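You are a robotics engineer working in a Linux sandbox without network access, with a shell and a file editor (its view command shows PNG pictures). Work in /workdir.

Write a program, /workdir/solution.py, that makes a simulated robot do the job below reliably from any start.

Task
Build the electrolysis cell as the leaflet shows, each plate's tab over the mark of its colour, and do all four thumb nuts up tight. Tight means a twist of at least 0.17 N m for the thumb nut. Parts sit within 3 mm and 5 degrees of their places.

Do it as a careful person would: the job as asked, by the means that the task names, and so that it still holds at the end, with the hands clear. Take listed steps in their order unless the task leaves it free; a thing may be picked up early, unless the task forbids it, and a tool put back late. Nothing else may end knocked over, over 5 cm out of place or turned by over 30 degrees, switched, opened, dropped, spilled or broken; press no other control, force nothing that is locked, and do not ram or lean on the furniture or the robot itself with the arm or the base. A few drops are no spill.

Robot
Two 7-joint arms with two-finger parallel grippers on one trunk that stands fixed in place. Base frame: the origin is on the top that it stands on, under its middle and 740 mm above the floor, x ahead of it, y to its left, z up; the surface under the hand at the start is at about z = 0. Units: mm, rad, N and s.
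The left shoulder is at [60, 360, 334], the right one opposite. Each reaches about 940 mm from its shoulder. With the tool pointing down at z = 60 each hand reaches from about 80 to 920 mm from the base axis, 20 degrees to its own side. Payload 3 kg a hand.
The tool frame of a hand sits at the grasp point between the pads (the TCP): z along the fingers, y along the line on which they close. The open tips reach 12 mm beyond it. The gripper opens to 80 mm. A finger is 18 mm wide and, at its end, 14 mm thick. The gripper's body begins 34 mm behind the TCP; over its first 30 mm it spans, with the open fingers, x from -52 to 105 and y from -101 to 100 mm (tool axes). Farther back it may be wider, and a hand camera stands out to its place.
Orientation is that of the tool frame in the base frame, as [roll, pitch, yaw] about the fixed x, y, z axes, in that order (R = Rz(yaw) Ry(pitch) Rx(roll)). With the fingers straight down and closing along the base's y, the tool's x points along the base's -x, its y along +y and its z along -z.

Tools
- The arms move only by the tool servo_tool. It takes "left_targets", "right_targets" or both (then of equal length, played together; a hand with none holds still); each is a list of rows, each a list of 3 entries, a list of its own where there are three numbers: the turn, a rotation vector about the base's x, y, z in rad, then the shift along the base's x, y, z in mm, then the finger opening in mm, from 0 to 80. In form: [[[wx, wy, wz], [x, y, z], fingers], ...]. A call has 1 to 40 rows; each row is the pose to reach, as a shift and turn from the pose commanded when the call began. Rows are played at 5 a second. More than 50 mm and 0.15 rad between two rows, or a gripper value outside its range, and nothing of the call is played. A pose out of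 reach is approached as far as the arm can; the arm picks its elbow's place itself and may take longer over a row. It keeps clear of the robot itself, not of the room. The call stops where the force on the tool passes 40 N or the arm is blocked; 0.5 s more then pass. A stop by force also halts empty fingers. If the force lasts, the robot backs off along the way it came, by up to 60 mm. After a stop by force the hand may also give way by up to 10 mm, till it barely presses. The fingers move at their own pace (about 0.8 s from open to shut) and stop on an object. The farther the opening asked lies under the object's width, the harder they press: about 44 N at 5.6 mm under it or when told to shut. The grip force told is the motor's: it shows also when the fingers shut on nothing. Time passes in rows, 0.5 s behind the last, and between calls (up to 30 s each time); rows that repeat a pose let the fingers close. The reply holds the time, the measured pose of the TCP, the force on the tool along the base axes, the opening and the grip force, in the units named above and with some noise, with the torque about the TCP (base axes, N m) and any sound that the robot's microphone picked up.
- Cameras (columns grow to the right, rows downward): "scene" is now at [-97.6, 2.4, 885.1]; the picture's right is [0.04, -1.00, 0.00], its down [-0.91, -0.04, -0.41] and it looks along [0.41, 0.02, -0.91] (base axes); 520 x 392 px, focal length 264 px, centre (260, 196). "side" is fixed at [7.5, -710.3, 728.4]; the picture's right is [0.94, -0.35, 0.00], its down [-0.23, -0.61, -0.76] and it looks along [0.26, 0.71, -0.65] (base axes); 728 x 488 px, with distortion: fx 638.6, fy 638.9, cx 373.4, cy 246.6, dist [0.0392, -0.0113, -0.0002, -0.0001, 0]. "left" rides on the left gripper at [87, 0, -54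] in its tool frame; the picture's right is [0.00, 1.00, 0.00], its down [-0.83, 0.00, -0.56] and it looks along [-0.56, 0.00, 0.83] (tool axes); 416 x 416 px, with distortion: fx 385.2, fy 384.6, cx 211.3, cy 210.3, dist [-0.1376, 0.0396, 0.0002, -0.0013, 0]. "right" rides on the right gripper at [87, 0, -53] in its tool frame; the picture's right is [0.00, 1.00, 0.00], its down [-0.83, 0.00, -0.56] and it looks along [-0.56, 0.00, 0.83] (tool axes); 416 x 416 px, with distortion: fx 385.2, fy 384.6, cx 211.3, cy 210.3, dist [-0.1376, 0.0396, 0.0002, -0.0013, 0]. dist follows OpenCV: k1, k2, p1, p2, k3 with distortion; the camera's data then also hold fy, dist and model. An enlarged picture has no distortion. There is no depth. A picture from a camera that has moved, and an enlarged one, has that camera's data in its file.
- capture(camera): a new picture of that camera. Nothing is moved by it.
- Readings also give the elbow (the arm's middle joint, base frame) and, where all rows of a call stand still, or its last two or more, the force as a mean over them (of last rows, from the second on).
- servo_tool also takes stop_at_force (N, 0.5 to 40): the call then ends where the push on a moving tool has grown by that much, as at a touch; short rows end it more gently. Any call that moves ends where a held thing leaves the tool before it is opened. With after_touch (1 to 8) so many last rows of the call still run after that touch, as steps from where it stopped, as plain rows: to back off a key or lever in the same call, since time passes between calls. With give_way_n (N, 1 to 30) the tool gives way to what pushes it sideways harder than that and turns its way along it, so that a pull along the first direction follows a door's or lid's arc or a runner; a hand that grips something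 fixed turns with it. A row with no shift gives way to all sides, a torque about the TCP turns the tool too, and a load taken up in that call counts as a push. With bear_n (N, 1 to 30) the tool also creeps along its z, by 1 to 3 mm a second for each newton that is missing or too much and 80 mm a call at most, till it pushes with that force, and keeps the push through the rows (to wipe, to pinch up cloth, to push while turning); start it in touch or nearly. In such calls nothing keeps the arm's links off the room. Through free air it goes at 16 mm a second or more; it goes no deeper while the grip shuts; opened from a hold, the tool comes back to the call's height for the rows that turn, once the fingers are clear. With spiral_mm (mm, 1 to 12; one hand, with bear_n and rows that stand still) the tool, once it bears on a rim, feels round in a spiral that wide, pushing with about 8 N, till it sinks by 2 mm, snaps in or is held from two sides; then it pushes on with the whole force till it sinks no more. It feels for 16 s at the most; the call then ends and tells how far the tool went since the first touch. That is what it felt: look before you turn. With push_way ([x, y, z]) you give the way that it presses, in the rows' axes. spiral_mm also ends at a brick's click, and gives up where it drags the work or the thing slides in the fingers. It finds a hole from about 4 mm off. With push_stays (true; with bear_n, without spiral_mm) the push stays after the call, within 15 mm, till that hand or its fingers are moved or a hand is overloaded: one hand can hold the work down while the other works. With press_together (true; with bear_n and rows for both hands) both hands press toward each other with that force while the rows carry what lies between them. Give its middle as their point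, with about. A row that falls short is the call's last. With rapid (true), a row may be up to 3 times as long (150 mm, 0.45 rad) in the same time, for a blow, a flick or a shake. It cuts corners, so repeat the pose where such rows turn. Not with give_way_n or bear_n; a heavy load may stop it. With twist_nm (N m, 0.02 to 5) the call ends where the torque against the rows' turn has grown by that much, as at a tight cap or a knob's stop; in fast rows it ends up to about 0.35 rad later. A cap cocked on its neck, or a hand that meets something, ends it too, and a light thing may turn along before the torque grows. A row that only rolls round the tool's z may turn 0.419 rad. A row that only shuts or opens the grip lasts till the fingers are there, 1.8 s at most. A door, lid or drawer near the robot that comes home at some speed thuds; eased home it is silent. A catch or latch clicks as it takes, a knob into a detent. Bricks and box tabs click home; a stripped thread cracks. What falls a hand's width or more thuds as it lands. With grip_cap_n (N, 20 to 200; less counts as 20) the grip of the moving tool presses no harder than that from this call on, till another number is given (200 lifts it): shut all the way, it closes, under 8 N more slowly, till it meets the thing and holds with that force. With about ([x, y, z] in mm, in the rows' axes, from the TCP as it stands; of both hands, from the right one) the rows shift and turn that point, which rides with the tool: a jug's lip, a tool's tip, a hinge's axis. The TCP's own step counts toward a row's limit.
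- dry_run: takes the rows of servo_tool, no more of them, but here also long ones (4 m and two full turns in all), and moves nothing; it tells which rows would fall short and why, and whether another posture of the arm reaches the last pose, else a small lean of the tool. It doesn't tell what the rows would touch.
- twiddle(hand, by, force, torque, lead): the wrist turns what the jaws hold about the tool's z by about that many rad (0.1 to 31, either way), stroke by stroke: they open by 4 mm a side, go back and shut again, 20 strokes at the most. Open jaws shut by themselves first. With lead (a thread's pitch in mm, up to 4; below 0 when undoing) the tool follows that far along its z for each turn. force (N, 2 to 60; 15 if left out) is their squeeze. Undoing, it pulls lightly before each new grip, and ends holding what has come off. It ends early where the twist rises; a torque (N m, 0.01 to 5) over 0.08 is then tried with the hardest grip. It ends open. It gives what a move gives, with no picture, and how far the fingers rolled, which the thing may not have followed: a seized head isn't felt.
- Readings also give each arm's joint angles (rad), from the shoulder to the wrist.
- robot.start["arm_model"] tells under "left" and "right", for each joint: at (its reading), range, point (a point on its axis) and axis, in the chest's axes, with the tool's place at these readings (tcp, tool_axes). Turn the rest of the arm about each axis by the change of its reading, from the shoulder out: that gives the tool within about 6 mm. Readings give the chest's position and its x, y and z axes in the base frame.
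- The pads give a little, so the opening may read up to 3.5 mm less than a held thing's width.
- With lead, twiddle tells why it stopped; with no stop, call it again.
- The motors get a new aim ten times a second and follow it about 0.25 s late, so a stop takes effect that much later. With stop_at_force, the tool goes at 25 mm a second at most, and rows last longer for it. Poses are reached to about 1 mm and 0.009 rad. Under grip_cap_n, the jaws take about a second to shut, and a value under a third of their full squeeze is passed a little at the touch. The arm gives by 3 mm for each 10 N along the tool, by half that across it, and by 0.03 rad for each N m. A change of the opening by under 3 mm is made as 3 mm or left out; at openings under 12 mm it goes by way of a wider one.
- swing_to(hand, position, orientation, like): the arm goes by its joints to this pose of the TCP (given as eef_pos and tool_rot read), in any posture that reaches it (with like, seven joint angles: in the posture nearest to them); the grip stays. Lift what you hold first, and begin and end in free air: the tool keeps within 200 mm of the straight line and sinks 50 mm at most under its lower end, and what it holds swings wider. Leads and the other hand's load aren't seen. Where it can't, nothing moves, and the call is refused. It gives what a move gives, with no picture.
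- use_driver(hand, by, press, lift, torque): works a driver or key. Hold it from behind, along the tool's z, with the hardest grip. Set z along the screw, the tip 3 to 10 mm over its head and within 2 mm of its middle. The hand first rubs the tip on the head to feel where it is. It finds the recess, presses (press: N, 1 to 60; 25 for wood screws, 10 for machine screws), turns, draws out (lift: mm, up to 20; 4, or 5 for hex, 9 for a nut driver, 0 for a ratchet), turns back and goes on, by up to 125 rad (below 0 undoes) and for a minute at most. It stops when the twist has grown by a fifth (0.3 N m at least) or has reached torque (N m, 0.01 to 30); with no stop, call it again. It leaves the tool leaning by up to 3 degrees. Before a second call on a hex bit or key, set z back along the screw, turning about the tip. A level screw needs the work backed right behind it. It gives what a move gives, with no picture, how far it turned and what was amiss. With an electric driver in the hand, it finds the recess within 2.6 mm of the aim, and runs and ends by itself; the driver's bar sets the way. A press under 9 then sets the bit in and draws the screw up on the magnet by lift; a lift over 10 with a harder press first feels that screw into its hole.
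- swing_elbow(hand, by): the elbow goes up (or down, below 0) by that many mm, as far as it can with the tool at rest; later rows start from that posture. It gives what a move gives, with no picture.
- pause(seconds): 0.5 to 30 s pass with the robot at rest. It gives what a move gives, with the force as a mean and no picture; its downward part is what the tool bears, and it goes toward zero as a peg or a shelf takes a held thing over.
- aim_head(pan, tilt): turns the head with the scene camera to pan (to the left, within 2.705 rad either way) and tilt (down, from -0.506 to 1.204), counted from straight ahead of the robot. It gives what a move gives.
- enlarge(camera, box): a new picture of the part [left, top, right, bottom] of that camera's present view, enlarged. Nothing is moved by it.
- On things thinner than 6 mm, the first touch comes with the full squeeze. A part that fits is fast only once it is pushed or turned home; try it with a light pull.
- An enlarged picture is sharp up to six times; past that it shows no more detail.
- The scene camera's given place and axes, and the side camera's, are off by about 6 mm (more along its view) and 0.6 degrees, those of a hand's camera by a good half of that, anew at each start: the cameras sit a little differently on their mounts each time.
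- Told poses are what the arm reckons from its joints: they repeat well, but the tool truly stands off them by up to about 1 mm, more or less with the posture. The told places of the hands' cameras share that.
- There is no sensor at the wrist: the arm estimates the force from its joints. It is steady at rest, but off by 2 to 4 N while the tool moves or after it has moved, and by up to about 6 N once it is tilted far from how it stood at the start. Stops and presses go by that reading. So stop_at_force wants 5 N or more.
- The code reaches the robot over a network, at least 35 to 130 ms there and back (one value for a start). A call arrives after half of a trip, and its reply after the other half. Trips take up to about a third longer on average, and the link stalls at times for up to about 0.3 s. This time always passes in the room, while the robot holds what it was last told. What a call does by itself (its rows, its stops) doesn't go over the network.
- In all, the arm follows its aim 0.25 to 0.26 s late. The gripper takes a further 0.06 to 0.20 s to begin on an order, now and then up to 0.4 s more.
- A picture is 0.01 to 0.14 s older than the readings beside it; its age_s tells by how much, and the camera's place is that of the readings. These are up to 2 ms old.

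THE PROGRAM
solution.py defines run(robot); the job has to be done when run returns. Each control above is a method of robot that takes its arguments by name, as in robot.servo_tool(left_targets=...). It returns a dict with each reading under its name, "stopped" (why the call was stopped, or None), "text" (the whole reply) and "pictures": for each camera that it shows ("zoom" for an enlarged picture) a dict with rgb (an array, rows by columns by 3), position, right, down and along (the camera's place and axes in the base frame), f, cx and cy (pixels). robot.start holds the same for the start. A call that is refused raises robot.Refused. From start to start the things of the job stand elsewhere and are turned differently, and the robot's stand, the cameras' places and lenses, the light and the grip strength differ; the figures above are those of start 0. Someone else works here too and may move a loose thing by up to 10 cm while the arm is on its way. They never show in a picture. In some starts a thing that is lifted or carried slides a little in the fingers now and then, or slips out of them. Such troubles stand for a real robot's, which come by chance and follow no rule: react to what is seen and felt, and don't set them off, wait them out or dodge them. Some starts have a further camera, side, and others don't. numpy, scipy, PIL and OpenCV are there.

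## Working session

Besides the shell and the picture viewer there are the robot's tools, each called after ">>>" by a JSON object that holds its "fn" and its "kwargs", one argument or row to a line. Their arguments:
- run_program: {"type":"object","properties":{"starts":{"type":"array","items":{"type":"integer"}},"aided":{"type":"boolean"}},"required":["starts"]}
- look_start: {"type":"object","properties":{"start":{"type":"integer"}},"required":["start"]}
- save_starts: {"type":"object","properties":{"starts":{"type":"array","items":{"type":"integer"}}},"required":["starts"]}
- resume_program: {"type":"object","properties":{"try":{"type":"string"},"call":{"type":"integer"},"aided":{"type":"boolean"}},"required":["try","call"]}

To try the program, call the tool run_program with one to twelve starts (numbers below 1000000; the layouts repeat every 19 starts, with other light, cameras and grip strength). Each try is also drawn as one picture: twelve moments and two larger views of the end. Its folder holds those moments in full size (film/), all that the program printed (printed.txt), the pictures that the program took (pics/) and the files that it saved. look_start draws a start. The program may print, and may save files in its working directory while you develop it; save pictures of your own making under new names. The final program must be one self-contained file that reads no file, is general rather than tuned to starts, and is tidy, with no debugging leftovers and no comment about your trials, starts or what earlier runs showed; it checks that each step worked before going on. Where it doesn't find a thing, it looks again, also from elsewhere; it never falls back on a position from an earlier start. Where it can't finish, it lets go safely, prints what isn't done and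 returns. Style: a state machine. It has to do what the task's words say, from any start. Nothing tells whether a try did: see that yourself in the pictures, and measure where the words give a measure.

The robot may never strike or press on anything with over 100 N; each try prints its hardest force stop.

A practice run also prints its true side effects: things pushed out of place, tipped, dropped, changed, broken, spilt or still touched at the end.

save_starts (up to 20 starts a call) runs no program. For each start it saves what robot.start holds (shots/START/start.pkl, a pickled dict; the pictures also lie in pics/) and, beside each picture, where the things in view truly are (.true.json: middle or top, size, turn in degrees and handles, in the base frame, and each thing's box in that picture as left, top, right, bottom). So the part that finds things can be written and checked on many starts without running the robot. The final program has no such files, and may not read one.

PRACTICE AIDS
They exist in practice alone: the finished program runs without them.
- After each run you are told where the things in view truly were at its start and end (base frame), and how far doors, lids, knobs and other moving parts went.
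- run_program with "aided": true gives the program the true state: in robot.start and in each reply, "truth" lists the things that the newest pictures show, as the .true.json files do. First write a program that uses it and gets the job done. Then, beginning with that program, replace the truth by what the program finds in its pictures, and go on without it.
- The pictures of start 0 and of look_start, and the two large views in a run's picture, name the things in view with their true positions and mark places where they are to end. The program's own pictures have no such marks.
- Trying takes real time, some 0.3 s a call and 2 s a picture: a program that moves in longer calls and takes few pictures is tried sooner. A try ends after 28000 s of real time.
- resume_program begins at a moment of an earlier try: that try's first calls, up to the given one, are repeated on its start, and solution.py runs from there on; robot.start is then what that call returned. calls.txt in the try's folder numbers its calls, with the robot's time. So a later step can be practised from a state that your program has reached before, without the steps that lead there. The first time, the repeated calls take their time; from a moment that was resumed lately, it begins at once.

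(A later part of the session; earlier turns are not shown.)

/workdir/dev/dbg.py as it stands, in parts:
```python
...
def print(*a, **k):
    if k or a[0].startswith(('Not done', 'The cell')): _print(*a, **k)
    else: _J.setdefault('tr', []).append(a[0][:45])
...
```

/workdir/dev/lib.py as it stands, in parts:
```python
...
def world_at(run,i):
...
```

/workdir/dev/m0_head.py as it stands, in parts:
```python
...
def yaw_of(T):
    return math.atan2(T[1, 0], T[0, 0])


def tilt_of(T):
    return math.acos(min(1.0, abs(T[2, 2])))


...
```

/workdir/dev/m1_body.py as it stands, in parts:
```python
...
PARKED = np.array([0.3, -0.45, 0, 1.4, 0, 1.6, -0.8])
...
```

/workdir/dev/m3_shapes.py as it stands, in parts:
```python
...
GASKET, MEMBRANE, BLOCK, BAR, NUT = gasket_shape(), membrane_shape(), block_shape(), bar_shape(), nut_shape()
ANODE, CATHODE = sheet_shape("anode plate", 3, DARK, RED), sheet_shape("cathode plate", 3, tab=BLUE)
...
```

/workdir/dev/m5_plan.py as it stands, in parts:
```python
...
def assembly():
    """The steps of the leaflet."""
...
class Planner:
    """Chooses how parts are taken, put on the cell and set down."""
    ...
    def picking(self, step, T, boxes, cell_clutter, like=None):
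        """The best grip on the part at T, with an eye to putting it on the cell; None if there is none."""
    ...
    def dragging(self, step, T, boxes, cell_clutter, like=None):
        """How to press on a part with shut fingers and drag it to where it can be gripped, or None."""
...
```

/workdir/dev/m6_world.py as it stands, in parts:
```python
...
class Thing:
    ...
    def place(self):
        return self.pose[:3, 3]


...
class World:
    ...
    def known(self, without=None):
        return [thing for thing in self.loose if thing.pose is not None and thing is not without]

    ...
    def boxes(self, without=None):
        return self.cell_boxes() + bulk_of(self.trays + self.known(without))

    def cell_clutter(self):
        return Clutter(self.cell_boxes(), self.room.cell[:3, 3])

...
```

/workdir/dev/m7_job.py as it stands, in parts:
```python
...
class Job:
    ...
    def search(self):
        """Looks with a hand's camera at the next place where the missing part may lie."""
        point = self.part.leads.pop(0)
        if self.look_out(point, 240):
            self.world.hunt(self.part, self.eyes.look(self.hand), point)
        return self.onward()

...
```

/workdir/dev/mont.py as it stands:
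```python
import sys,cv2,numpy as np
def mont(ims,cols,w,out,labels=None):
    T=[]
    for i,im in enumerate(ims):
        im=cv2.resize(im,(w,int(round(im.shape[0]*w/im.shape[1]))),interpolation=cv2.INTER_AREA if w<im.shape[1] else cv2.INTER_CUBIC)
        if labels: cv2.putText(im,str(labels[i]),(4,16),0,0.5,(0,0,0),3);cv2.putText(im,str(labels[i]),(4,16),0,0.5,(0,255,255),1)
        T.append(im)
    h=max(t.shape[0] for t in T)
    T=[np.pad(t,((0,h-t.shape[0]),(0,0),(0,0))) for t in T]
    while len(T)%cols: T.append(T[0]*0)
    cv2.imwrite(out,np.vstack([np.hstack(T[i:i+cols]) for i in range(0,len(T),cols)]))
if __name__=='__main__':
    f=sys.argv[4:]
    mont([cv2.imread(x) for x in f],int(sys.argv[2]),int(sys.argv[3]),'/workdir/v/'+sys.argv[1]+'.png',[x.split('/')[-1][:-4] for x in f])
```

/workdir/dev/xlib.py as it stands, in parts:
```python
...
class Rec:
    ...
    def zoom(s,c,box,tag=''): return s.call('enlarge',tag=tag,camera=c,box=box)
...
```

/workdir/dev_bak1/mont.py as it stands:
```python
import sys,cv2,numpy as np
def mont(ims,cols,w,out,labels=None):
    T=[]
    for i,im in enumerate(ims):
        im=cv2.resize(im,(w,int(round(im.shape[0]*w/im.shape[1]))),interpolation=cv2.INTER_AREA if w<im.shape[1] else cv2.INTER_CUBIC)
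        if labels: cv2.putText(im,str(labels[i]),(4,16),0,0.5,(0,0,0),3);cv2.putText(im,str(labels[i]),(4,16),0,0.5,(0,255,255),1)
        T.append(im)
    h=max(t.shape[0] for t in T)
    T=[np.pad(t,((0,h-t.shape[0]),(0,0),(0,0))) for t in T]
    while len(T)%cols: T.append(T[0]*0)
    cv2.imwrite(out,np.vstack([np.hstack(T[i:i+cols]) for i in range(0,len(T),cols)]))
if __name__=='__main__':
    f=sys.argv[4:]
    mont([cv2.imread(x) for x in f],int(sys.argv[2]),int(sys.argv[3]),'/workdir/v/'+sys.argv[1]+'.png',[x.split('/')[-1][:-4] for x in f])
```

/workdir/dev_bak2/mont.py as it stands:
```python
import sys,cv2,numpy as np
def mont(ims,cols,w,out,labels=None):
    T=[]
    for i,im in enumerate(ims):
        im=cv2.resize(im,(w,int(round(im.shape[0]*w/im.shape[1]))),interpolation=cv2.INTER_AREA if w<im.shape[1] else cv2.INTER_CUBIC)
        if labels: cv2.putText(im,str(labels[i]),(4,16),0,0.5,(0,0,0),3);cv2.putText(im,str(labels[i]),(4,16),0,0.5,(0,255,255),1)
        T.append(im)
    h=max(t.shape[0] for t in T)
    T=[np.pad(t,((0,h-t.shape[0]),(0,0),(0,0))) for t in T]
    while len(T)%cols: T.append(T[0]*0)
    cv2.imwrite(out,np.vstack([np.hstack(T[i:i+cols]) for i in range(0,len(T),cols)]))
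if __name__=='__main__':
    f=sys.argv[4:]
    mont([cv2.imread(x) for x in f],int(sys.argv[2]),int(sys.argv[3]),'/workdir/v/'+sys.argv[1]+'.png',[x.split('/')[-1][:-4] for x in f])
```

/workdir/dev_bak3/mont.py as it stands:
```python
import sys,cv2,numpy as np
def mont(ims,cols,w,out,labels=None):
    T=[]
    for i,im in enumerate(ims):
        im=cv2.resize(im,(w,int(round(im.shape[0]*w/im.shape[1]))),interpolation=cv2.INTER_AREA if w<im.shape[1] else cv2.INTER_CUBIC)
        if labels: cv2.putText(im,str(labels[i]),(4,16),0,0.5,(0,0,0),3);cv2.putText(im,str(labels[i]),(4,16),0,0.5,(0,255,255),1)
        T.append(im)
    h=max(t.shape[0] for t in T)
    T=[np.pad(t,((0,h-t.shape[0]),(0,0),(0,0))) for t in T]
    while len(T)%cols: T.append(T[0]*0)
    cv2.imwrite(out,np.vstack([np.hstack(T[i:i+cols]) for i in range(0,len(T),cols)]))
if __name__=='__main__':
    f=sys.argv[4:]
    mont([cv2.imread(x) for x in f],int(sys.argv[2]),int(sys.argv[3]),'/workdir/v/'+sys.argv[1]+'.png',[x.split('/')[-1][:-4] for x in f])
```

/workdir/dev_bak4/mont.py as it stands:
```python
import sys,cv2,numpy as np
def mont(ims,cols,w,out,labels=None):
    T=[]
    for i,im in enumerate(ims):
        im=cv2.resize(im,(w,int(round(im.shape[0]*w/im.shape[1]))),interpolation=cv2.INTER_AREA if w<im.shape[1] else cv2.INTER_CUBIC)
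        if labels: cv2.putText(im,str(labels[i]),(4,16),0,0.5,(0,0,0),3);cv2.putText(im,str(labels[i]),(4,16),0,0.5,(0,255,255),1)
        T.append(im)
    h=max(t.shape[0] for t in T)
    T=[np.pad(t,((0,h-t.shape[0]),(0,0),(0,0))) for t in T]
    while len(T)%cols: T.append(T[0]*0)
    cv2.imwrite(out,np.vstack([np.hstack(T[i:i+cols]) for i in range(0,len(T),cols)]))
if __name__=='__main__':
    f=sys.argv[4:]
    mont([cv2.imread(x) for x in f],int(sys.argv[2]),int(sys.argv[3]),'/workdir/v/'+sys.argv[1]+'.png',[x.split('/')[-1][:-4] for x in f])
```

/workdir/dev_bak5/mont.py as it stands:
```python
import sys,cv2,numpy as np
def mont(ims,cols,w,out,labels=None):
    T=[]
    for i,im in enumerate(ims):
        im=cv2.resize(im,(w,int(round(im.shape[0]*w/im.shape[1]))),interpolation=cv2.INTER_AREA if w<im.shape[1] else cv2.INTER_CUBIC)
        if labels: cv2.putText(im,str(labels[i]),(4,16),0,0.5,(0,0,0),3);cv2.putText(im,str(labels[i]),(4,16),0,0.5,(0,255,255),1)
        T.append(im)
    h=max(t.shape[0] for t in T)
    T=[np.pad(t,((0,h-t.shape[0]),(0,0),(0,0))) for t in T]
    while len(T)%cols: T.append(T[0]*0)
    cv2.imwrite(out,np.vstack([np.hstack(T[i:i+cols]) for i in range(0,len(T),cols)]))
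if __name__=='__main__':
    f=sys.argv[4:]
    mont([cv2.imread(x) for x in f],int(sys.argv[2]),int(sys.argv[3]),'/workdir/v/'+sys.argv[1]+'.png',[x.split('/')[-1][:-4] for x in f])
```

```bash
cd /workdir/runs; sed -n 232,250p 033_start57/log.txt | cut -c1-200; echo ...;  sed -n 120,131p 033_start57/log.txt | cut -c1-330; echo ....; sed -n 392,470p 033_start66/log.txt | grep -v "^  #" | cut -c1-200
```

```text
  #144 198.6 servo r  [237.8  20.2  49.2] y26 t1 w 63.9 g 0.0 F [0.6, 0.8, 0.5] Mz 0.11  
  #145 199.8 servo r  [238.3  20.5  74.3] y26 t1 w 63.9 g 0.1 F [0.8, 1.0, -0.1] Mz 0.02  
  #146 200.9 servo r  [237.9  19.4 138.8] y27 t1 w 63.9 g 0.0 F [0.7, 0.8, 0.3] Mz -0.03  
CHECK membrane frame 2
  look 28 r
    best_fit cell base (238.1 19.7 0.0 y26 t0) 0.65  err[ 0.1 -0.3  0. ] tt0
    fit cell base (238.1 19.7 0.0 y26 t0) 0.65  err[ 0.1 -0.3  0. ] tt0
    best_fit membrane frame (237.5 19.6 38.0 y27 t0) 0.82  err[-0.5 -0.4 -0. ] tt0
CHOOSE cathode plate 3
TROUBLE choose there is no way to take the cathode plate as it seems to lie
RECOVER cathode plate 3
CHOOSE cathode plate 3
SEARCH cathode plate 3
  #149 206.2 swing r  [297.6 237.5 170. ] y30 t0 w 63.9 g 0.0 F [0.3, 0.2, 0.6] Mz 0.14  
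  look 29 r
    search cathode plate (274.3 213.9 17.4 y-99 t1) 0.78  err[-1.6 -0.9 -2.6] tt0
    search cathode plate (251.8 85.4 9.6 y91 t17) 0.45  err[ -24.1 -129.5  -10.4] tt0
CHOOSE cathode plate 3
   plan right (274.2 206.8 23.2 y-99 t180) c1.4 w56.0 o66   part (275.4 214.7 19.7 y-99 t0) held None cpu1
...
   plan right (265.1 32.1 43.1 y-63 t179) c-1.3 w29.0 o0   part (261.0 336.6 19.6 y85 t0) held (-0.9 30.0 7.8 y-90 t179) cpu1
INSERT gasket 0
  #73 107.5 servo r  [265.7  31.5  72.5] y-64 t1 w 26.4 g 21.2 F [0.2, 1.3, 1.0] Mz 0.14  
  #74 108.3 servo r  [264.7  31.8  72.5] y-63 t1 w 26.4 g 20.9 F [0.3, 0.9, 1.3] Mz 0.18  
  #75 109.1 servo r  [264.9  31.8  72.4] y-63 t1 w 26.4 g 20.8 F [0.4, 0.9, 1.1] Mz 0.18  
  #76 109.9 servo r  [264.9  31.8  72.4] y-63 t1 w 26.4 g 21.0 F [0.3, 0.9, 1.1] Mz 0.2  
  #77 111.3 servo r {'stop_at_force': 12.0} [265.   32.3  67.5] y-63 t1 w 26.4 g 20.8 F [-0.1, 0.3, 2.3] Mz 0.01 stopped in row 4 (right hand): the force on the tool changed by as muc 
  #78 115.6 servo r {'bear_n': 12.0, 'spiral_mm': 4, 'push_way': [0, 0, -1]} [267.7  33.9  42.5] y-64 t1 w 26.4 g 21.4 F [1.1, 1.0, 1.9] Mz -0.1 stopped in row 2 (right hand): the force on the tool passed its limit  ['the right tool went since the first touch: [2.7, 2.0, -25.1]']
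  #79 116.6 servo r  [267.7  33.9  42.6] y-64 t1 w 37.2 g 0.0 F [1.2, 0.9, 1.8] Mz -0.06  
  #80 117.8 servo r  [267.5  33.6  67.2] y-64 t1 w 37.2 g 0.1 F [0.2, 2.0, -0.6] Mz 0.08  
  #81 119.0 servo r  [264.8  31.8 133.1] y-63 t1 w 37.2 g 0.1 F [-0.8, 1.1, 0.6] Mz -0.06  
CHECK gasket 0
....
CHECK gasket 4
  look 45 l
    best_fit cell base (158.8 123.4 0.0 y-174 t0) 0.71  err[-0.2 -0.6  0. ] tt0
    fit cell base (158.9 123.4 0.0 y-174 t0) 0.72  err[-0.1 -0.6  0. ] tt0
    best_fit gasket (159.1 123.8 43.6 y6 t0) 0.79  err[ 0.1 -0.2 -1.4] tt0
CHOOSE top block 5
TROUBLE choose there is no way to take the top block as it seems to lie
RECOVER top block 5
CHOOSE top block 5
SEARCH top block 5
  look 46 r
    search top block (255.2 289.0 -1.0 y89 t3) 0.37  err[130.2 451.  -10. ] tt0
    search top block (261.9 447.5 9.2 y-77 t21) 0.36  err[136.9 609.5   0.2] tt0
    search top block (257.6 378.0 2.5 y-89 t2) 0.31  err[132.6 540.   -6.5] tt0
CHOOSE top block 5
   plan right (262.0 274.5 20.7 y-92 t178) c2.0 w56.8 o67   part (262.2 282.7 16.0 y89 t3) held None cpu1
APPROACH top block 5
  look 47 r
    locate top block (256.2 283.5 7.2 y90 t3) 0.36  err[131.2 445.5  -1.8] tt0
    best_fit sheet tray (359.9 370.6 -0.2 y0 t0) 0.66 
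  look 48 r
    locate top block (255.1 283.9 8.3 y90 t1) 0.28  err[130.1 445.9  -0.7] tt0
    locate top block (258.3 409.3 13.8 y92 t17) 0.28  err[133.3 571.3   4.8] tt0
TROUBLE approach the top block is not where it was
RECOVER top block 5
CHOOSE top block 5
   plan right (256.1 269.4 29.0 y-90 t168) c1.6 w56.0 o66   part None held None cpu0
SEARCH top block 5
  look 49 r
    search top block (263.7 251.9 34.3 y6 t17) 0.34  err[138.7 413.9  25.3] tt0
    search top block (256.9 290.7 -2.6 y91 t8) 0.32  err[131.9 452.7 -11.6] tt0
    search top block (314.5 271.7 -1.9 y9 t16) 0.24  err[189.5 433.7 -10.9] tt0
CHOOSE top block 5
   plan right (264.7 250.9 39.1 y-174 t163) c0.9 w56.0 o66   part (263.7 251.9 34.3 y6 t17) held None cpu1
APPROACH top block 5
  look 50 r
    locate top block (263.2 260.8 44.2 y2 t22) 0.33  err[138.2 422.8  35.2] tt0
    locate top block (251.6 281.1 21.1 y88 t12) 0.35  err[126.6 443.1  12.1] tt0
    best_fit sheet tray (360.2 370.7 -0.3 y0 t0) 0.63 
  look 51 r
    locate top block (255.2 287.9 8.3 y91 t18) 0.29  err[130.2 449.9  -0.7] tt0
    locate top block (254.7 288.0 9.0 y91 t6) 0.30  err[129.7 450.    0. ] tt0
TROUBLE approach the top block is not where it was
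RECOVER top block 5
CHOOSE top block 5
   plan right (250.4 278.7 31.6 y89 t168) c4.0 w56.0 o66   part None held None cpu0
SEARCH top block 5
  look 52 r
    search top block (147.7 139.1 -18.7 y11 t10) 0.28  err[ 22.7 301.1 -27.7] tt0
    search top block (183.8 157.9 7.2 y3 t20) 0.25  err[ 58.8 319.9  -1.8] tt0
    search top block (155.2 158.1 13.5 y20 t2) 0.22  err[ 30.2 320.1   4.5] tt0
CHOOSE top block 5
   plan right (269.1 290.8 170.3 y30 t180) c0.4 w0.0 o0   part None held None cpu0
SURVEY top block 5
    search top block (126.8 -166.7 7.9 y-31 t5) 0.63  err[ 1.8 -4.7 -1.1] tt0
    search top block (41.1 -2.4 58.0 y0 t21) 0.50  err[-83.9 159.6  49. ] tt0
    search top block (444.1 -68.2 10.1 y3 t42) 0.43  err[319.1  93.8   1.1] tt0
CHOOSE top block 5
   plan left (123.4 -164.2 19.8 y-31 t160) c6.4 w56.0 o66   part (125.5 -165.6 12.8 y-31 t5) held None cpu2
APPROACH top block 5
```

```bash
cd /workdir/dev; cat > t30.py <<'E'
from lib import *
import time,lib
for run,i in (('033_start57',28),('033_start75',29)):
    d,room,W,part,step=world_at(run,i)
    part=[t for t in W.loose if t.shape is CATHODE][0]
    T=part.pose; print(run,T[:3,3],math.degrees(yaw_of(T)),math.degrees(tilt_of(T)),[(t.shape.name,t.place.round(),round(math.degrees(tilt_of(t.pose)))) for t in W.known(part) if math.dist(t.place,T[:3,3])<170])
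    step=assembly()[3]; P=Planner(room,lambda h:PARKED)
    m=[t for t in W.loose if t.shape is MEMBRANE][0]; W.loose.remove(m); W.built.append(Thing(MEMBRANE,assembly()[2].seats[0]))
    print(P.picking(step,T,W.boxes(part),W.cell_clutter()) is not None,P.dragging(step,T,W.boxes(part),W.cell_clutter()) is not None)
E
python3 t30.py; grep -n "cathode" ../runs/033_start57/log.txt | head -8 | cut -c1-150; grep -n "top block" ../runs/033_start66/log.txt | head -5 | cut -c1-150
```

```text
033_start57 [278.92 226.94  18.79] -98.56297742972228 26.8366420219407 []
False False
033_start75 [213.36 316.86  19.69] -97.25416115956689 18.408314352203625 []
False False
50:    search cathode plate (279.3 217.3 9.2 y-98 t2) 0.85  err[  3.4   2.5 -10.8] tt0
51:    search cathode plate (247.2 20.1 5.9 y27 t3) 0.67  err[ -28.7 -194.8  -14.1] tt0
79:    locate cathode plate (274.4 222.2 8.9 y-99 t27) 0.50  err[ -1.4   7.4 -11.1] tt0
240:CHOOSE cathode plate 3
241:TROUBLE choose there is no way to take the cathode plate as it seems to lie
242:RECOVER cathode plate 3
243:CHOOSE cathode plate 3
244:SEARCH cathode plate 3
63:    search top block (39.6 -0.6 50.1 y0 t10) 0.53  err[-85.4 161.4  41.1] tt0
64:    search top block (259.7 378.0 -9.9 y84 t13) 0.50  err[134.7 540.  -18.9] tt0
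65:    search top block (382.3 -149.8 -7.9 y81 t13) 0.37  err[257.3  12.2 -16.9] tt0
261:    locate top block (258.3 363.8 16.0 y93 t10) 0.29  err[133.3 525.8   7. ] tt0
267:    locate top block (259.7 379.2 16.8 y90 t20) 0.21  err[134.7 541.2   7.8] tt0
```

```bash
cd /workdir/dev; sed -n 1,400p m4_sight.py
```

```text
# ---------------------------------------------------------------- seeing

WAYS = 8
UNKNOWN = 0.4
FREE = (50, 50, 20, 0.6, 0.6, 0.6)
STANDING = (50, 50, 4, 0.004, 0.004, 0.6)
LEVEL = (50, 50, 0.1, 0.001, 0.001, 0.6)
SQUASH = 0.06       # how much narrower a gasket may be between the fingers


def ramp(value, low, high):
    return np.clip((value - low) / (high - low), 0, 1)


def colours(rgb):
    """How well each pixel fits each colour, in the order PLAIN, RED, YELLOW, BLUE, DARK, TINT."""
    light = np.log(np.maximum(rgb, 0) + 10)
    a, b = light[..., 0] - light[..., 1], light[..., 1] - light[..., 2]
    return np.stack([0 * a, ramp(a - 0.4 * np.maximum(b, 0), 0.2, 0.5), ramp(b - abs(a), 0.06, 0.26),
                     ramp(-a - b, 0.4, 0.8), ramp(-light.max(-1), -4.4, -3.95), ramp(-a - b, -0.01, 0.11)], -1)


class Camera:
    """What is learnt about a camera: how it sits on its mount, and how it shows the table's grey."""

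    def __init__(self):
        self.mount, self.grey = np.eye(4), None


def told_pose(picture):
    T = pose(picture["position"])
    T[:3, :3] = Rotation.from_matrix(np.array([picture[axis] for axis in ("right", "down", "along")]).T).as_matrix()
    return T


class View:
    """Pictures from one place, joined into one without distortion or colour cast."""

    def __init__(self, camera, pictures, blocks=(), focal=None, told=None):
        first = pictures[0]
        self.camera, self.blocks, self.focal = camera, list(blocks), focal or first["f"]
        self.told = told_pose(first) if told is None else told
        spans = [(np.array([(0, 0), p["rgb"].shape[1::-1]]) - (p["cx"], p["cy"])) * self.focal / p["f"] for p in pictures]
        margin = 10 if "dist" in first else 0
        self.centre = margin - np.min(spans, (0, 1)) - 0.5
        size = tuple(int(n) for n in np.max(spans, (0, 1)) + self.centre + margin + 1)
        wanted = np.array([[self.focal, 0, self.centre[0]], [0, self.focal, self.centre[1]], [0, 0, 1]])
        total, weights = 0, 0
        for p in pictures:
            lens = np.array([[p["f"], 0, p["cx"] - 0.5], [0, p.get("fy", p["f"]), p["cy"] - 0.5], [0, 0, 1]])
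            u, v = cv2.initUndistortRectifyMap(lens, np.array(p.get("dist", np.zeros(5)), float), None, wanted,
                                               size, cv2.CV_32FC1)
            rows, columns = p["rgb"].shape[:2]
            weight = np.clip(np.minimum.reduce([u, v, columns - 1 - u, rows - 1 - v]), 0, 40)[..., None]
            total += weight * cv2.remap(p["rgb"].astype(np.float32), u, v, cv2.INTER_CUBIC, None, cv2.BORDER_REPLICATE)
            weights += weight
        self.known = np.pad(weights[1:-1, 1:-1, 0] > 1.5, 1)
        rgb = cv2.GaussianBlur(total / np.maximum(weights, 1e-3), (0, 0), 0.6)
        if camera.grey is None:
            pixels = rgb[::3, ::3][self.known[::3, ::3]]
            camera.grey = np.median(pixels[pixels.sum(1) > np.percentile(pixels.sum(1), 40)], 0)
        self.rgb = rgb * np.float32(160 / camera.grey)
        self.grain = 0.8 + float(np.median(np.linalg.norm(self.rgb[2::3, ::3] - self.rgb[:-2:3, ::3], axis=2)))
        self.layers = {}

    @property
    def pose(self):
        return self.told @ self.camera.mount

    @property
    def eye(self):
        return self.pose[:3, 3]

    def without(self, blocks):
        """The same view, blind where these boxes are."""
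        view = copy.copy(self)
        view.blocks, view.layers = self.blocks + list(blocks), {}
        return view

    def project(self, points):
        T = self.pose
        seen = (points - T[:3, 3]) @ T[:3, :3]
        return seen[..., :2] / np.maximum(seen[..., 2:], 1.0) * self.focal + self.centre

    def shows(self, points, blocks=()):
        column, row = np.round(self.project(points)).astype(int).T
        rows, columns = self.known.shape
        inside = self.known[np.clip(row, 0, rows - 1), np.clip(column, 0, columns - 1)]
        return inside & ~hidden(self.eye, points, self.blocks + list(blocks))

    def maps(self, shrink):
        """The picture, shrunk, as layers: edges by their way, then colours, then their absence."""
        if shrink not in self.layers:
            rows, columns = np.array(self.known.shape) // shrink
            small, known = (cv2.resize(np.float32(image[:rows * shrink, :columns * shrink]), (columns, rows),
                                       interpolation=cv2.INTER_AREA) for image in (self.rgb, self.known))
            light = np.log(np.maximum(small, 0) + 25)
            dx, dy = cv2.Sobel(light, -1, 1, 0, scale=0.125), cv2.Sobel(light, -1, 0, 1, scale=0.125)
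            straight, slanted = (cv2.GaussianBlur(t.sum(2), (0, 0), 0.7) for t in (dx * dx - dy * dy, 2 * dx * dy))
            layers = []
            for angle in np.arange(WAYS) * math.tau / WAYS:
                edge = np.sqrt(np.maximum(0, straight * math.cos(angle) + slanted * math.sin(angle) -
                                          0.5 * np.hypot(straight, slanted)))
                layers.append(edge / (edge + 0.015))
            tints = list(np.moveaxis(colours(small), -1, 0))
            layers = np.array(layers + tints + [1 - tint for tint in tints], np.float32)
            pixels = (np.stack(np.meshgrid(range(columns), range(rows)), -1) + 0.5) * shrink - 0.5
            far = carry(self.pose, 2000 * np.dstack([(pixels - self.centre) / self.focal, np.ones((rows, columns))]))
            blind = (known < 1) | hidden(self.eye, far.reshape(-1, 3), self.blocks).reshape(rows, columns)
            blind[[0, -1]] = blind[:, [0, -1]] = True
            layers[:, cv2.dilate(np.uint8(blind), None) > 0] = UNKNOWN
            self.layers[shrink] = layers
        return self.layers[shrink]


def grid(centre, reach, step):
    """Points on a level grid around the centre."""
    reach = np.broadcast_to(reach, 2)
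    x, y = np.meshgrid(*(np.arange(-(r // step), r // step + 1) * step for r in reach))
    return np.c_[x.ravel(), y.ravel(), np.zeros(x.size)] + centre


def scan(shape, view, turned, places, cell=2.5):
    """How well the shape, turned like this, fits the view at each of the places."""
    middle = places.mean(0)
    shrink = max(1, round(cell * view.focal / np.linalg.norm(middle - view.eye)))
    layers = view.maps(shrink)
    R, camera = turned[:3, :3], view.pose
    points, tangents, _, _, weights = shape.edges((view.eye - middle) @ R)
    picked = np.flatnonzero(weights == 1)
    picked = picked[::max(1, len(picked) // 40)]
    points, tangents = points[picked] @ R.T, tangents[picked] @ R.T
    along = view.project(middle + points + tangents) - view.project(middle + points)
    layer = np.round(np.arctan2(along[:, 0], -along[:, 1]) * WAYS / math.pi).astype(int) % WAYS
    colour = shape.spots[:, 3].astype(int)
    layer = np.r_[layer, WAYS + np.where(colour > 0, colour, TINT + 1 - colour)]
    shares = np.r_[np.full(len(points), 1 / len(points)), np.full(len(colour), 1 / max(1, len(colour)))]
    offsets = np.float32(np.r_[points, shape.spots[:, :3] @ R.T] @ camera[:3, :3])
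    origins = np.float32((places - camera[:3, 3]) @ camera[:3, :3])
    scale = np.float32(view.focal / shrink) / np.maximum(origins[:, None, 2] + offsets[:, 2], 1)
    column, row = (np.clip((origins[:, None, k] + offsets[:, k]) * scale + float(view.centre[k] + 0.5) / shrink,
                           0, layers.shape[2 - k] - 1).astype(np.int32) for k in (0, 1))
    return layers[layer, row, column] @ np.float32(shares / shares.sum())


def match(shape, T, view, reach, blocks=()):
    """Finds the shape's edges within reach pixels: points, their normals, offsets, weights, qualities."""
    points, tangents, outward, colour, weights = shape.edges(carry(inverse(T), view.eye))
    shown = view.shows(carry(T, points), blocks)
    if not shown.any():
        return np.zeros((0, 3)), np.zeros((0, 2)), np.zeros(0), np.zeros(0), np.zeros(0)
    points, tangents, outward, colour, weights = (a[shown] for a in (points, tangents, outward, colour, weights))
    at = view.project(carry(T, points))
    along = view.project(carry(T, points + tangents)) - at
    length = np.linalg.norm(along, axis=1, keepdims=True) + 1e-9
    normal = along[:, ::-1] * (1, -1) / length
    normal *= np.where(((view.project(carry(T, points + outward)) - at) * normal).sum(1) < 0, -1, 1)[:, None]
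    steps = np.arange(-2 * math.ceil(reach) - 5, 2 * math.ceil(reach) + 6) / 2
    profile = 0
    for k in (-1, -0.5, 0, 0.5, 1):
        line = at + k * along * np.clip(1.0, 1.2 / length, 3 / length)
        samples = np.float32(line[:, None] + steps[:, None] * normal[:, None])
        profile += cv2.remap(view.rgb, samples[..., 0], samples[..., 1], cv2.INTER_LINEAR) / 5
    step = np.linalg.norm(profile[:, 2:] - profile[:, :-2], axis=2)
    before, here, after = step[:, 3:-5], step[:, 4:-4], step[:, 5:-3]
    tint = np.take_along_axis(colours(profile), colour.astype(int)[:, None, None], 2)[..., 0]
    gate = np.where(colour[:, None] == PLAIN, 1, 0.3 + 0.7 * ramp(tint[:, :-10] - tint[:, 10:], 0, 0.5))
    quality = ((here >= before) & (here > after)) * gate * here ** 2 / (here ** 2 + view.grain ** 2)
    steps = steps[5:-5]
    best = (quality * here ** 0.3 * np.exp(-0.7 * (steps / reach) ** 2)).argmax(1)
    before, here, after, quality = (a[np.arange(len(best)), best] for a in (before, here, after, quality))
    offset = steps[best] + np.clip(0.25 * (before - after) / np.minimum(before - 2 * here + after, -1e-6), -0.5, 0.5)
    return points, normal, offset, weights, quality


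def twist_between(A, B):
    step = inverse(A) @ B
    return np.r_[step[:3, 3], turn_of(step)]


def fit(shape, start, views, slack=FREE, reach=6.0, blocks=(), calibrate=False):
    """The pose near start that lays the shape's edges on those in the views, and how well it does.

    slack: how far it may stray from start, along and about its own axes. With calibrate, the
    camera's place on its mount is fitted too.
    """
    T, camera = start.copy(), views[0].camera
    stiffness = 1 / np.r_[slack, (4, 4, 4, 0.015, 0.015, 0.015)] ** 2
    count = 12 if calibrate else 6
    for share in (1, 0.8, 0.55, 0.35, 0.2, 0.1, 0, 0):
        rows, misses, trusts, spreads = [], [], [], []
        for view in views:
            pixels = max(1.5, share * reach * view.focal / np.linalg.norm(view.eye - T[:3, 3]))
            points, normal, offset, weights, quality = match(shape, T, view, pixels, blocks)
            relative = inverse(view.pose) @ T
            seen = carry(relative, points)
            pull = np.c_[normal, -(normal * seen[:, :2]).sum(1) / seen[:, 2]] * view.focal / seen[:, 2:]
            own = pull @ relative[:3, :3]
            rows.append(np.c_[own, np.cross(points, own), -pull, -np.cross(seen, pull)][:, :count])
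            misses.append(offset)
            trusts.append(weights * quality)
            spreads.append(np.full(len(offset), 0.35 * pixels))
        rows, misses, trusts, spreads = (np.concatenate(a) for a in (rows, misses, trusts, spreads))
        strayed = np.r_[twist_between(start, T), twist_between(np.eye(4), camera.mount)]
        change = np.zeros(count)
        for _ in range(4):
            weighted = rows.T * trusts / (spreads ** 2 + (misses - rows @ change) ** 2) / 3
            change = np.linalg.solve(weighted @ rows + np.diag(stiffness[:count]),
                                     weighted @ misses - (stiffness * strayed)[:count])
        T = T @ pose(change[:3], change[3:6])
        if calibrate:
            camera.mount = camera.mount @ pose(change[6:9], change[9:])
    return T, agreement(shape, T, views, blocks)


def agreement(shape, T, views, blocks=()):
    """From 0 to 1: how well the views bear out the shape's edges and colours at this pose."""
    edges, spots = np.array([0.0, 12.0]), np.array([1.0, 3.0])
    for view in views:
        _, _, offset, weights, quality = match(shape, T, view, 2.0, blocks)
        edges += (weights * quality / (1 + offset ** 4)).sum(), weights.sum()
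        points = carry(T, shape.spots[:, :3])
        shown = view.shows(points, blocks)
        column, row = np.round(view.project(points[shown])).astype(int).T
        colour = shape.spots[shown, 3].astype(int)
        tint = colours(view.rgb[row, column])[np.arange(len(colour)), abs(colour)]
        spots += np.where(colour > 0, tint, 1 - tint).sum(), len(colour)
    return edges[0] / edges[1] * (ramp(spots[0] / spots[1], 0.2, 0.8) if len(shape.spots) else 1)


class NutCloseUp:
    """A view's surroundings of a place, as cues to how a nut lies there: brass, a dark bore, a smooth face."""
    SIZE, SCALE, PLAY = 104, 2.0, 14     # pixels, pixels to a mm, pixels
    RING = np.array([(math.cos(a), math.sin(a), 0) for a in np.arange(24) * math.tau / 24])

    def __init__(self, view, place):
        self.view, self.place = view, place
        self.depth = (place - view.eye) @ view.pose[:3, 2]
        self.zoom = self.SCALE * self.depth / view.focal
        self.corner = view.project(place) - self.SIZE / 2 / self.zoom
        pixels = np.float32(np.stack(np.meshgrid(range(self.SIZE), range(self.SIZE)), -1) / self.zoom + self.corner)
        rgb = cv2.remap(view.rgb, pixels, None, cv2.INTER_LINEAR)
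        shown = view.shows(self.places_at(pixels.reshape(-1, 2))).reshape(self.SIZE, self.SIZE)
        light = np.log(np.maximum(rgb, 0) + 6)
        brass = ramp(light[..., :2].mean(2) - light[..., 2] - 0.5 * abs(light[..., 0] - light[..., 1] - 0.2), 0.25, 0.55)
        brass, light = np.maximum(brass, colours(rgb)[..., YELLOW]), light[..., 1]
        around = cv2.medianBlur(np.uint8(40 * light), 25) / 40
        bore = cv2.morphologyEx(ramp(around - light, 0.1, 0.6), cv2.MORPH_OPEN, np.ones((4, 4)))
        slope = np.hypot(cv2.Sobel(light, -1, 1, 0, scale=0.125), cv2.Sobel(light, -1, 0, 1, scale=0.125))
        cues = (np.maximum(brass, 0.5 * bore) - 0.5, 2 * (bore - 0.3), 0.5 * (0.3 - ramp(slope, 0.015, 0.06)))
        self.cues = np.float32(np.dstack(cues) * shown[..., None])

    def places_at(self, pixels):
        view = self.view
        return carry(view.pose, self.depth * np.c_[(pixels - view.centre) / view.focal, np.ones(len(pixels))])

    def drawing(self, T):
        """Where the cues should show for a nut at T."""
        def fill(layer, shade, *rings):
            points = np.concatenate([radius * self.RING + (0, 0, z) for radius, z in rings])
            outline = cv2.convexHull(np.int32((self.view.project(carry(T, points)) - self.corner) * self.zoom * 16))
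            cv2.fillConvexPoly(layer, outline, shade, cv2.LINE_AA, 4)

        body, bore, face = layers = np.zeros((3, self.SIZE, self.SIZE), np.uint8)
        fill(body, 255, (11.2, -2.5), (11.2, 7.2))
        fill(body, 255, (6.1, -2.5), (6.1, -7.2))
        height = carry(inverse(T), self.view.eye)[2]
        if height > 7.5:
            fill(face, 255, (9.5, 7.5))
            fill(face, 0, (4.7, 7.5))
        if abs(height) > 7.5:
            fill(bore, 255, (2.8, math.copysign(7.5, height)))
        return np.float32(np.dstack(layers)) / 255

    def likeness(self, T):
        return float((self.drawing(T) * self.cues).sum())

    def shifted(self, turned):
        """The nut, turned like this and moved across the view to where it fits best, and its likeness."""
        inner = slice(self.PLAY, -self.PLAY)
        scores = cv2.matchTemplate(self.cues, self.drawing(moved(turned, self.place))[inner, inner], cv2.TM_CCORR)
        _, best, _, at = cv2.minMaxLoc(scores)
        pixel = self.corner + (np.array([at]) - self.PLAY + self.SIZE / 2) / self.zoom
        return moved(turned, self.places_at(pixel)[0]), best


def nut_pose(view, guess, turns, doubt):
    """The pose and score of the nut near the guess, turned as guessed or about like one of the turns."""
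    close_up, slack = NutCloseUp(view, guess[:3, 3]), (doubt, doubt, doubt, 0.03, 0.03, 0.01)
    likeliest = sorted(map(close_up.shifted, turns), key=lambda found: -found[1])[:4]
    starts = [guess] + [moved(T, (T[:3, 3] - view.eye) * k * doubt / close_up.depth) for T, _ in likeliest for k in (-1, 0, 1)]
    T, _ = max((fit(NUT, start, [view], slack, 2.0) for start in starts),
               key=lambda found: close_up.likeness(found[0]) + 600 * found[1])
    return fit(NUT, T, [view], slack, 1.0)


def attitudes(shape):
    """The ways in which a thing may lie: flat first, then leaning."""
    if shape is NUT:
        leans = itertools.product(np.arange(24) * math.tau / 24, (0.35, 0.84, math.pi / 2))
        return [pose(), DOWN] + [flat(0, 0, 0, yaw) @ pose(turn=(lean, 0, 0)) for yaw, lean in leans]
    if shape is BAR:
        turns = [(0, 0.2, 0), (0, -0.2, 0), (0.6, 0, 0), (-0.6, 0, 0), (math.pi / 2, 0, 0)]
    elif shape.fixture:
        turns = []
    else:
        turns = [(0.42, 0, 0), (-0.42, 0, 0), (0, 0.3, 0), (0, -0.3, 0)]
    return [pose()] + [pose(turn=turn) for turn in turns]


def yaws_of(shape, around, spread, step):
    if not shape.turns:
        return np.array([around])
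    count = int(min(spread, math.pi / shape.turns) / step)
    return around + np.arange(-count, count + 1) * step


def locate(shape, views, guess, reach, spread, heights=None):
    """The best pose within reach of the guess, turned from it by no more than spread, and its score."""
    places = np.concatenate([grid((*guess[:2, 3], z), reach, 3.0 if reach < 40 else 4.0)
                             for z in heights or [guess[2, 3]]])
    if shape is NUT:
        scores = sum(scan(shape, view, pose(), places) for view in views)
        return nut_pose(views[0], pose(places[scores.argmax()]), attitudes(shape), 9)
    slack = STANDING if shape.fixture else FREE
    fits = []
    for lean in attitudes(shape):
        yaws = yaws_of(shape, yaw_of(guess), spread, 0.03 if shape.fixture else 0.1)
        turns = [flat(0, 0, 0, yaw) @ lean for yaw in yaws]
        scores = np.array([sum(scan(shape, view, turned, places) for view in views) for turned in turns])
        turn, place = np.unravel_index(scores.argmax(), scores.shape)
        fits.append(fit(shape, moved(turns[turn], places[place]), views, slack))
    T, _ = max(fits, key=lambda found: found[1] - 0.02 * (1 - found[0][2, 2]) - 0.03 * tilt_of(found[0]))
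    return fit(shape, T, views, slack, reach=2.0)


def search(shape, view, places, count, spread=math.pi):
    """Poses and scores of the likeliest things of this shape among the places, the best first."""
    yaws = yaws_of(shape, 0.0, spread, 0.2 if spread > 1 else 0.04)
    strips = np.array_split(places, 1 + len(places) // 2500)
    scores = np.array([np.concatenate([scan(shape, view, flat(0, 0, 0, yaw), strip, 3.5) for strip in strips])
                       for yaw in yaws])
    best, found = scores.max(0), []
    for _ in range(count):
        place = best.argmax()
        found.append(locate(shape, [view], flat(*places[place], yaws[scores[:, place].argmax()]), 12, min(0.3, spread / 4)))
        best[np.linalg.norm(places - places[place], axis=1) < 22] = 0
    found.sort(key=lambda entry: -entry[1])
    return [entry for n, entry in enumerate(found) if all(apart(entry[0], T)[0] > 12 for T, _ in found[:n])]


def best_fit(shape, starts, views, slack, reach, blocks=()):
    """The best of the fits from several starting poses."""
    T, _ = max((fit(shape, start, views, slack, reach, blocks) for start in starts), key=lambda found: found[1])
    return fit(shape, T, views, slack, 1.0, blocks)


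def part_in_fingers(shape, view, tool, held):
    """The pose and score of a part that was at held in the tool's frame, and may have slid since."""
    closing = abs(held[1, :3])
    looks = [shape] + [shape.squashed(SQUASH * closing[:2] ** 2)] * (shape is GASKET)
    slack = (*(3 - 2 * closing), *(0.04 + 0.06 * closing))
    starts = [tool @ pose((x, 0, z)) @ held for x in (-6, -3, 0, 3, 6) for z in (-3, 0, 3)]
    near = max((best_fit(look, starts, [view], slack, 2.5) for look in looks),
               key=lambda found: found[1] - 0.05 * min(4, apart(found[0], tool @ held)[0]))
    return near if near[1] >= 0.3 else max(near, locate(shape, [view], tool @ held, 24, 0.2), key=lambda found: found[1])


def nut_in_fingers(view, tool, held):
    """The same for a nut, which may have turned about the line on which the fingers close."""
    upright = moved(tool, -tool[:3, 3]) @ DOWN
    return nut_pose(view, tool @ held, [upright @ pose(turn=(0, n * math.tau / 60, 0)) for n in range(60)], 2)
```

```bash
cd /workdir/runs/033_start66; ls pics | head -20 | tr '\n' ' '; cd /workdir/dev; python3 - <<'E'
import glob,cv2
from mont import mont
f=sorted(glob.glob('/workdir/runs/033_start66/pics/*zoom.png')); print(len(f))
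ims=[cv2.imread(x) for x in (f[0],f[1],f[6],f[7])]
mont(ims,4,400,'/workdir/v/a.png',['a','b','c','d'])
E
for d in /workdir/runs/03[03]_* /workdir/runs/029*; do echo $(basename $d) $(grep -m3 "search top block" $d/log.txt | sed -E 's/.*\) ([0-9.]+)  err\[ *([-0-9.]+) +([-0-9.]+).*/\1:\2,\3/'); done
```

```text
000_left.json 000_left.png 000_right.json 000_right.png 000_scene.json 000_scene.png 000_side.json 000_side.png 007_scene.json 007_scene.png 008_zoom.json 008_zoom.png 009_zoom.json 009_zoom.png 010_zoom.json 010_zoom.png 011_zoom.json 011_zoom.png 012_zoom.json 012_zoom.png 12
030_start37 0.63:3.2,-1.4 0.38:106.6,96. 0.34:188.7,409.2
030_start41 0.56:5.2,-3.5 0.52:-113.6,235.3 0.48:73.2,346.8
030_start42 0.67:6.7,2.1 0.50:-223.9,140.2 0.33:-219.8,220.2
030_start45 0.55:-1.,-1. 0.38:48.4,396.5 0.36:70.8,397.4
030_start46 0.62:-0.5,-1.4 0.44:-33.,393.4 0.41:-117.2,191.4
030_start47 0.70:2.5,-1.5 0.39:229.5,20.5 0.31:262.2,-74.8
030_start48 0.69:-3.8,1.8 0.43:190.6,57. 0.43:-99.4,217.3
030_start49 0.66:-1.5,1. 0.48:164.,590.1 0.40:184.9,146.5
030_start50 0.72:4.,0.8 0.42:164.4,252.2 0.34:285.8,-411.3
030_start56 0.43:117.,-45.2 0.41:151.3,98.7 0.40:-154.7,164.8
033_start57 0.68:2.5,-2.6 0.42:108.8,411.8 0.40:247.1,-174.
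033_start61 0.63:1.8,0.2 0.41:-230.7,134.6 0.38:-213.,235.6
033_start65 0.64:-1.4,0.6 0.46:-33.4,392.6 0.43:-106.5,200.2
033_start66 0.53:-85.4,161.4 0.50:134.7,540. 0.37:257.3,12.2
033_start67 0.63:-0.9,0.5 0.43:94.4,394.6 0.39:268.3,51.6
033_start75 0.71:3.7,-1.1 0.42:109.3,95.4 0.35:-156.,165.6
029_start37 0.45:103.8,-36.9 0.40:105.8,95.9 0.36:200.7,431.
029_start39 0.58:-2.4,1.4 0.49:45.6,477.8 0.44:130.7,4.4
029_start40 0.59:-3.7,1.5 0.38:111.6,9.5 0.37:-12.4,425.7
029_start41 0.56:-110.2,235.5 0.56:4.9,-3.5 0.48:72.6,346.7
029_start43 0.60:2.4,-1.3 0.51:21.6,433.6 0.28:-18.3,239.2
029_start44 0.60:-7.1,-1.6 0.46:146.6,287. 0.42:83.1,663.
```

View /workdir/v/a.png

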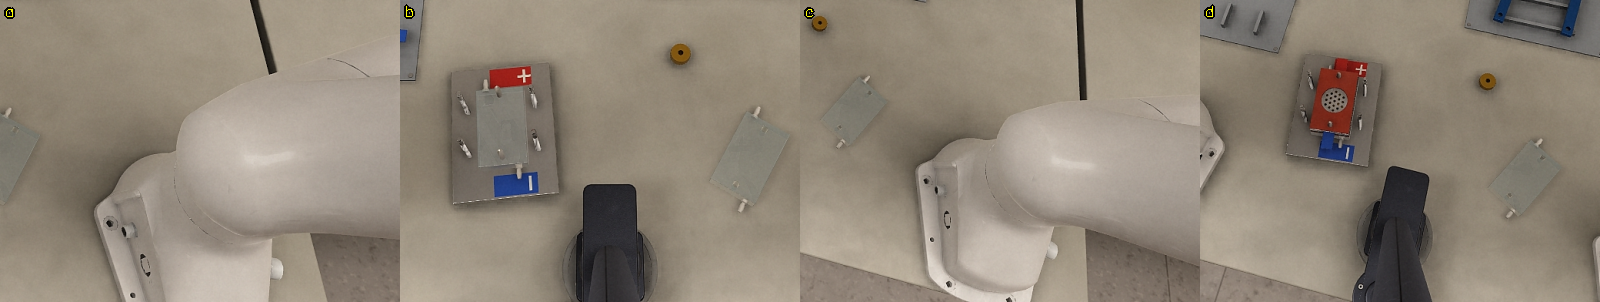

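```bash
cd /workdir/runs; cat 02[3-9]*/log.txt 03*/log.txt | grep -E "(locate|search) top block" | python3 -c "
import sys,re,math
g=[];b=[]
for l in sys.stdin:
    m=re.search(r'\((\S+) (\S+) (\S+) y.*\) ([0-9.]+)  err\[ *(\S+) +(\S+)',l)
    if not m or 'locate' not in l: continue
    x,y,z,s,ex,ey=map(float,m.groups())
    (g if math.hypot(ex,ey)<8 else b).append(s)
print(sorted(g)[:25],len(g)); print(sorted(b)[::-1][:20],len(b))"; cd ../dev; grep -ln "overview\|zoom" t*.py an*.py | tr '\n' ' '; cat load.py
```

```text
[0.13, 0.16, 0.17, 0.17, 0.33, 0.38, 0.38, 0.39, 0.4, 0.4, 0.41, 0.41, 0.42, 0.46, 0.46, 0.46, 0.47, 0.47, 0.47, 0.48, 0.48, 0.49, 0.49, 0.49, 0.5] 111
[0.47, 0.42, 0.37, 0.36, 0.35, 0.33, 0.33, 0.3, 0.29, 0.29, 0.29, 0.28, 0.28, 0.28, 0.24, 0.21, 0.15, 0.15, 0.14, 0.14] 28
an6.py import pickle,glob,numpy as np
def data(s):
    return pickle.load(open(glob.glob(f'/workdir/runs/01[56]_start{s}/data.pkl')[0],'rb'))
```

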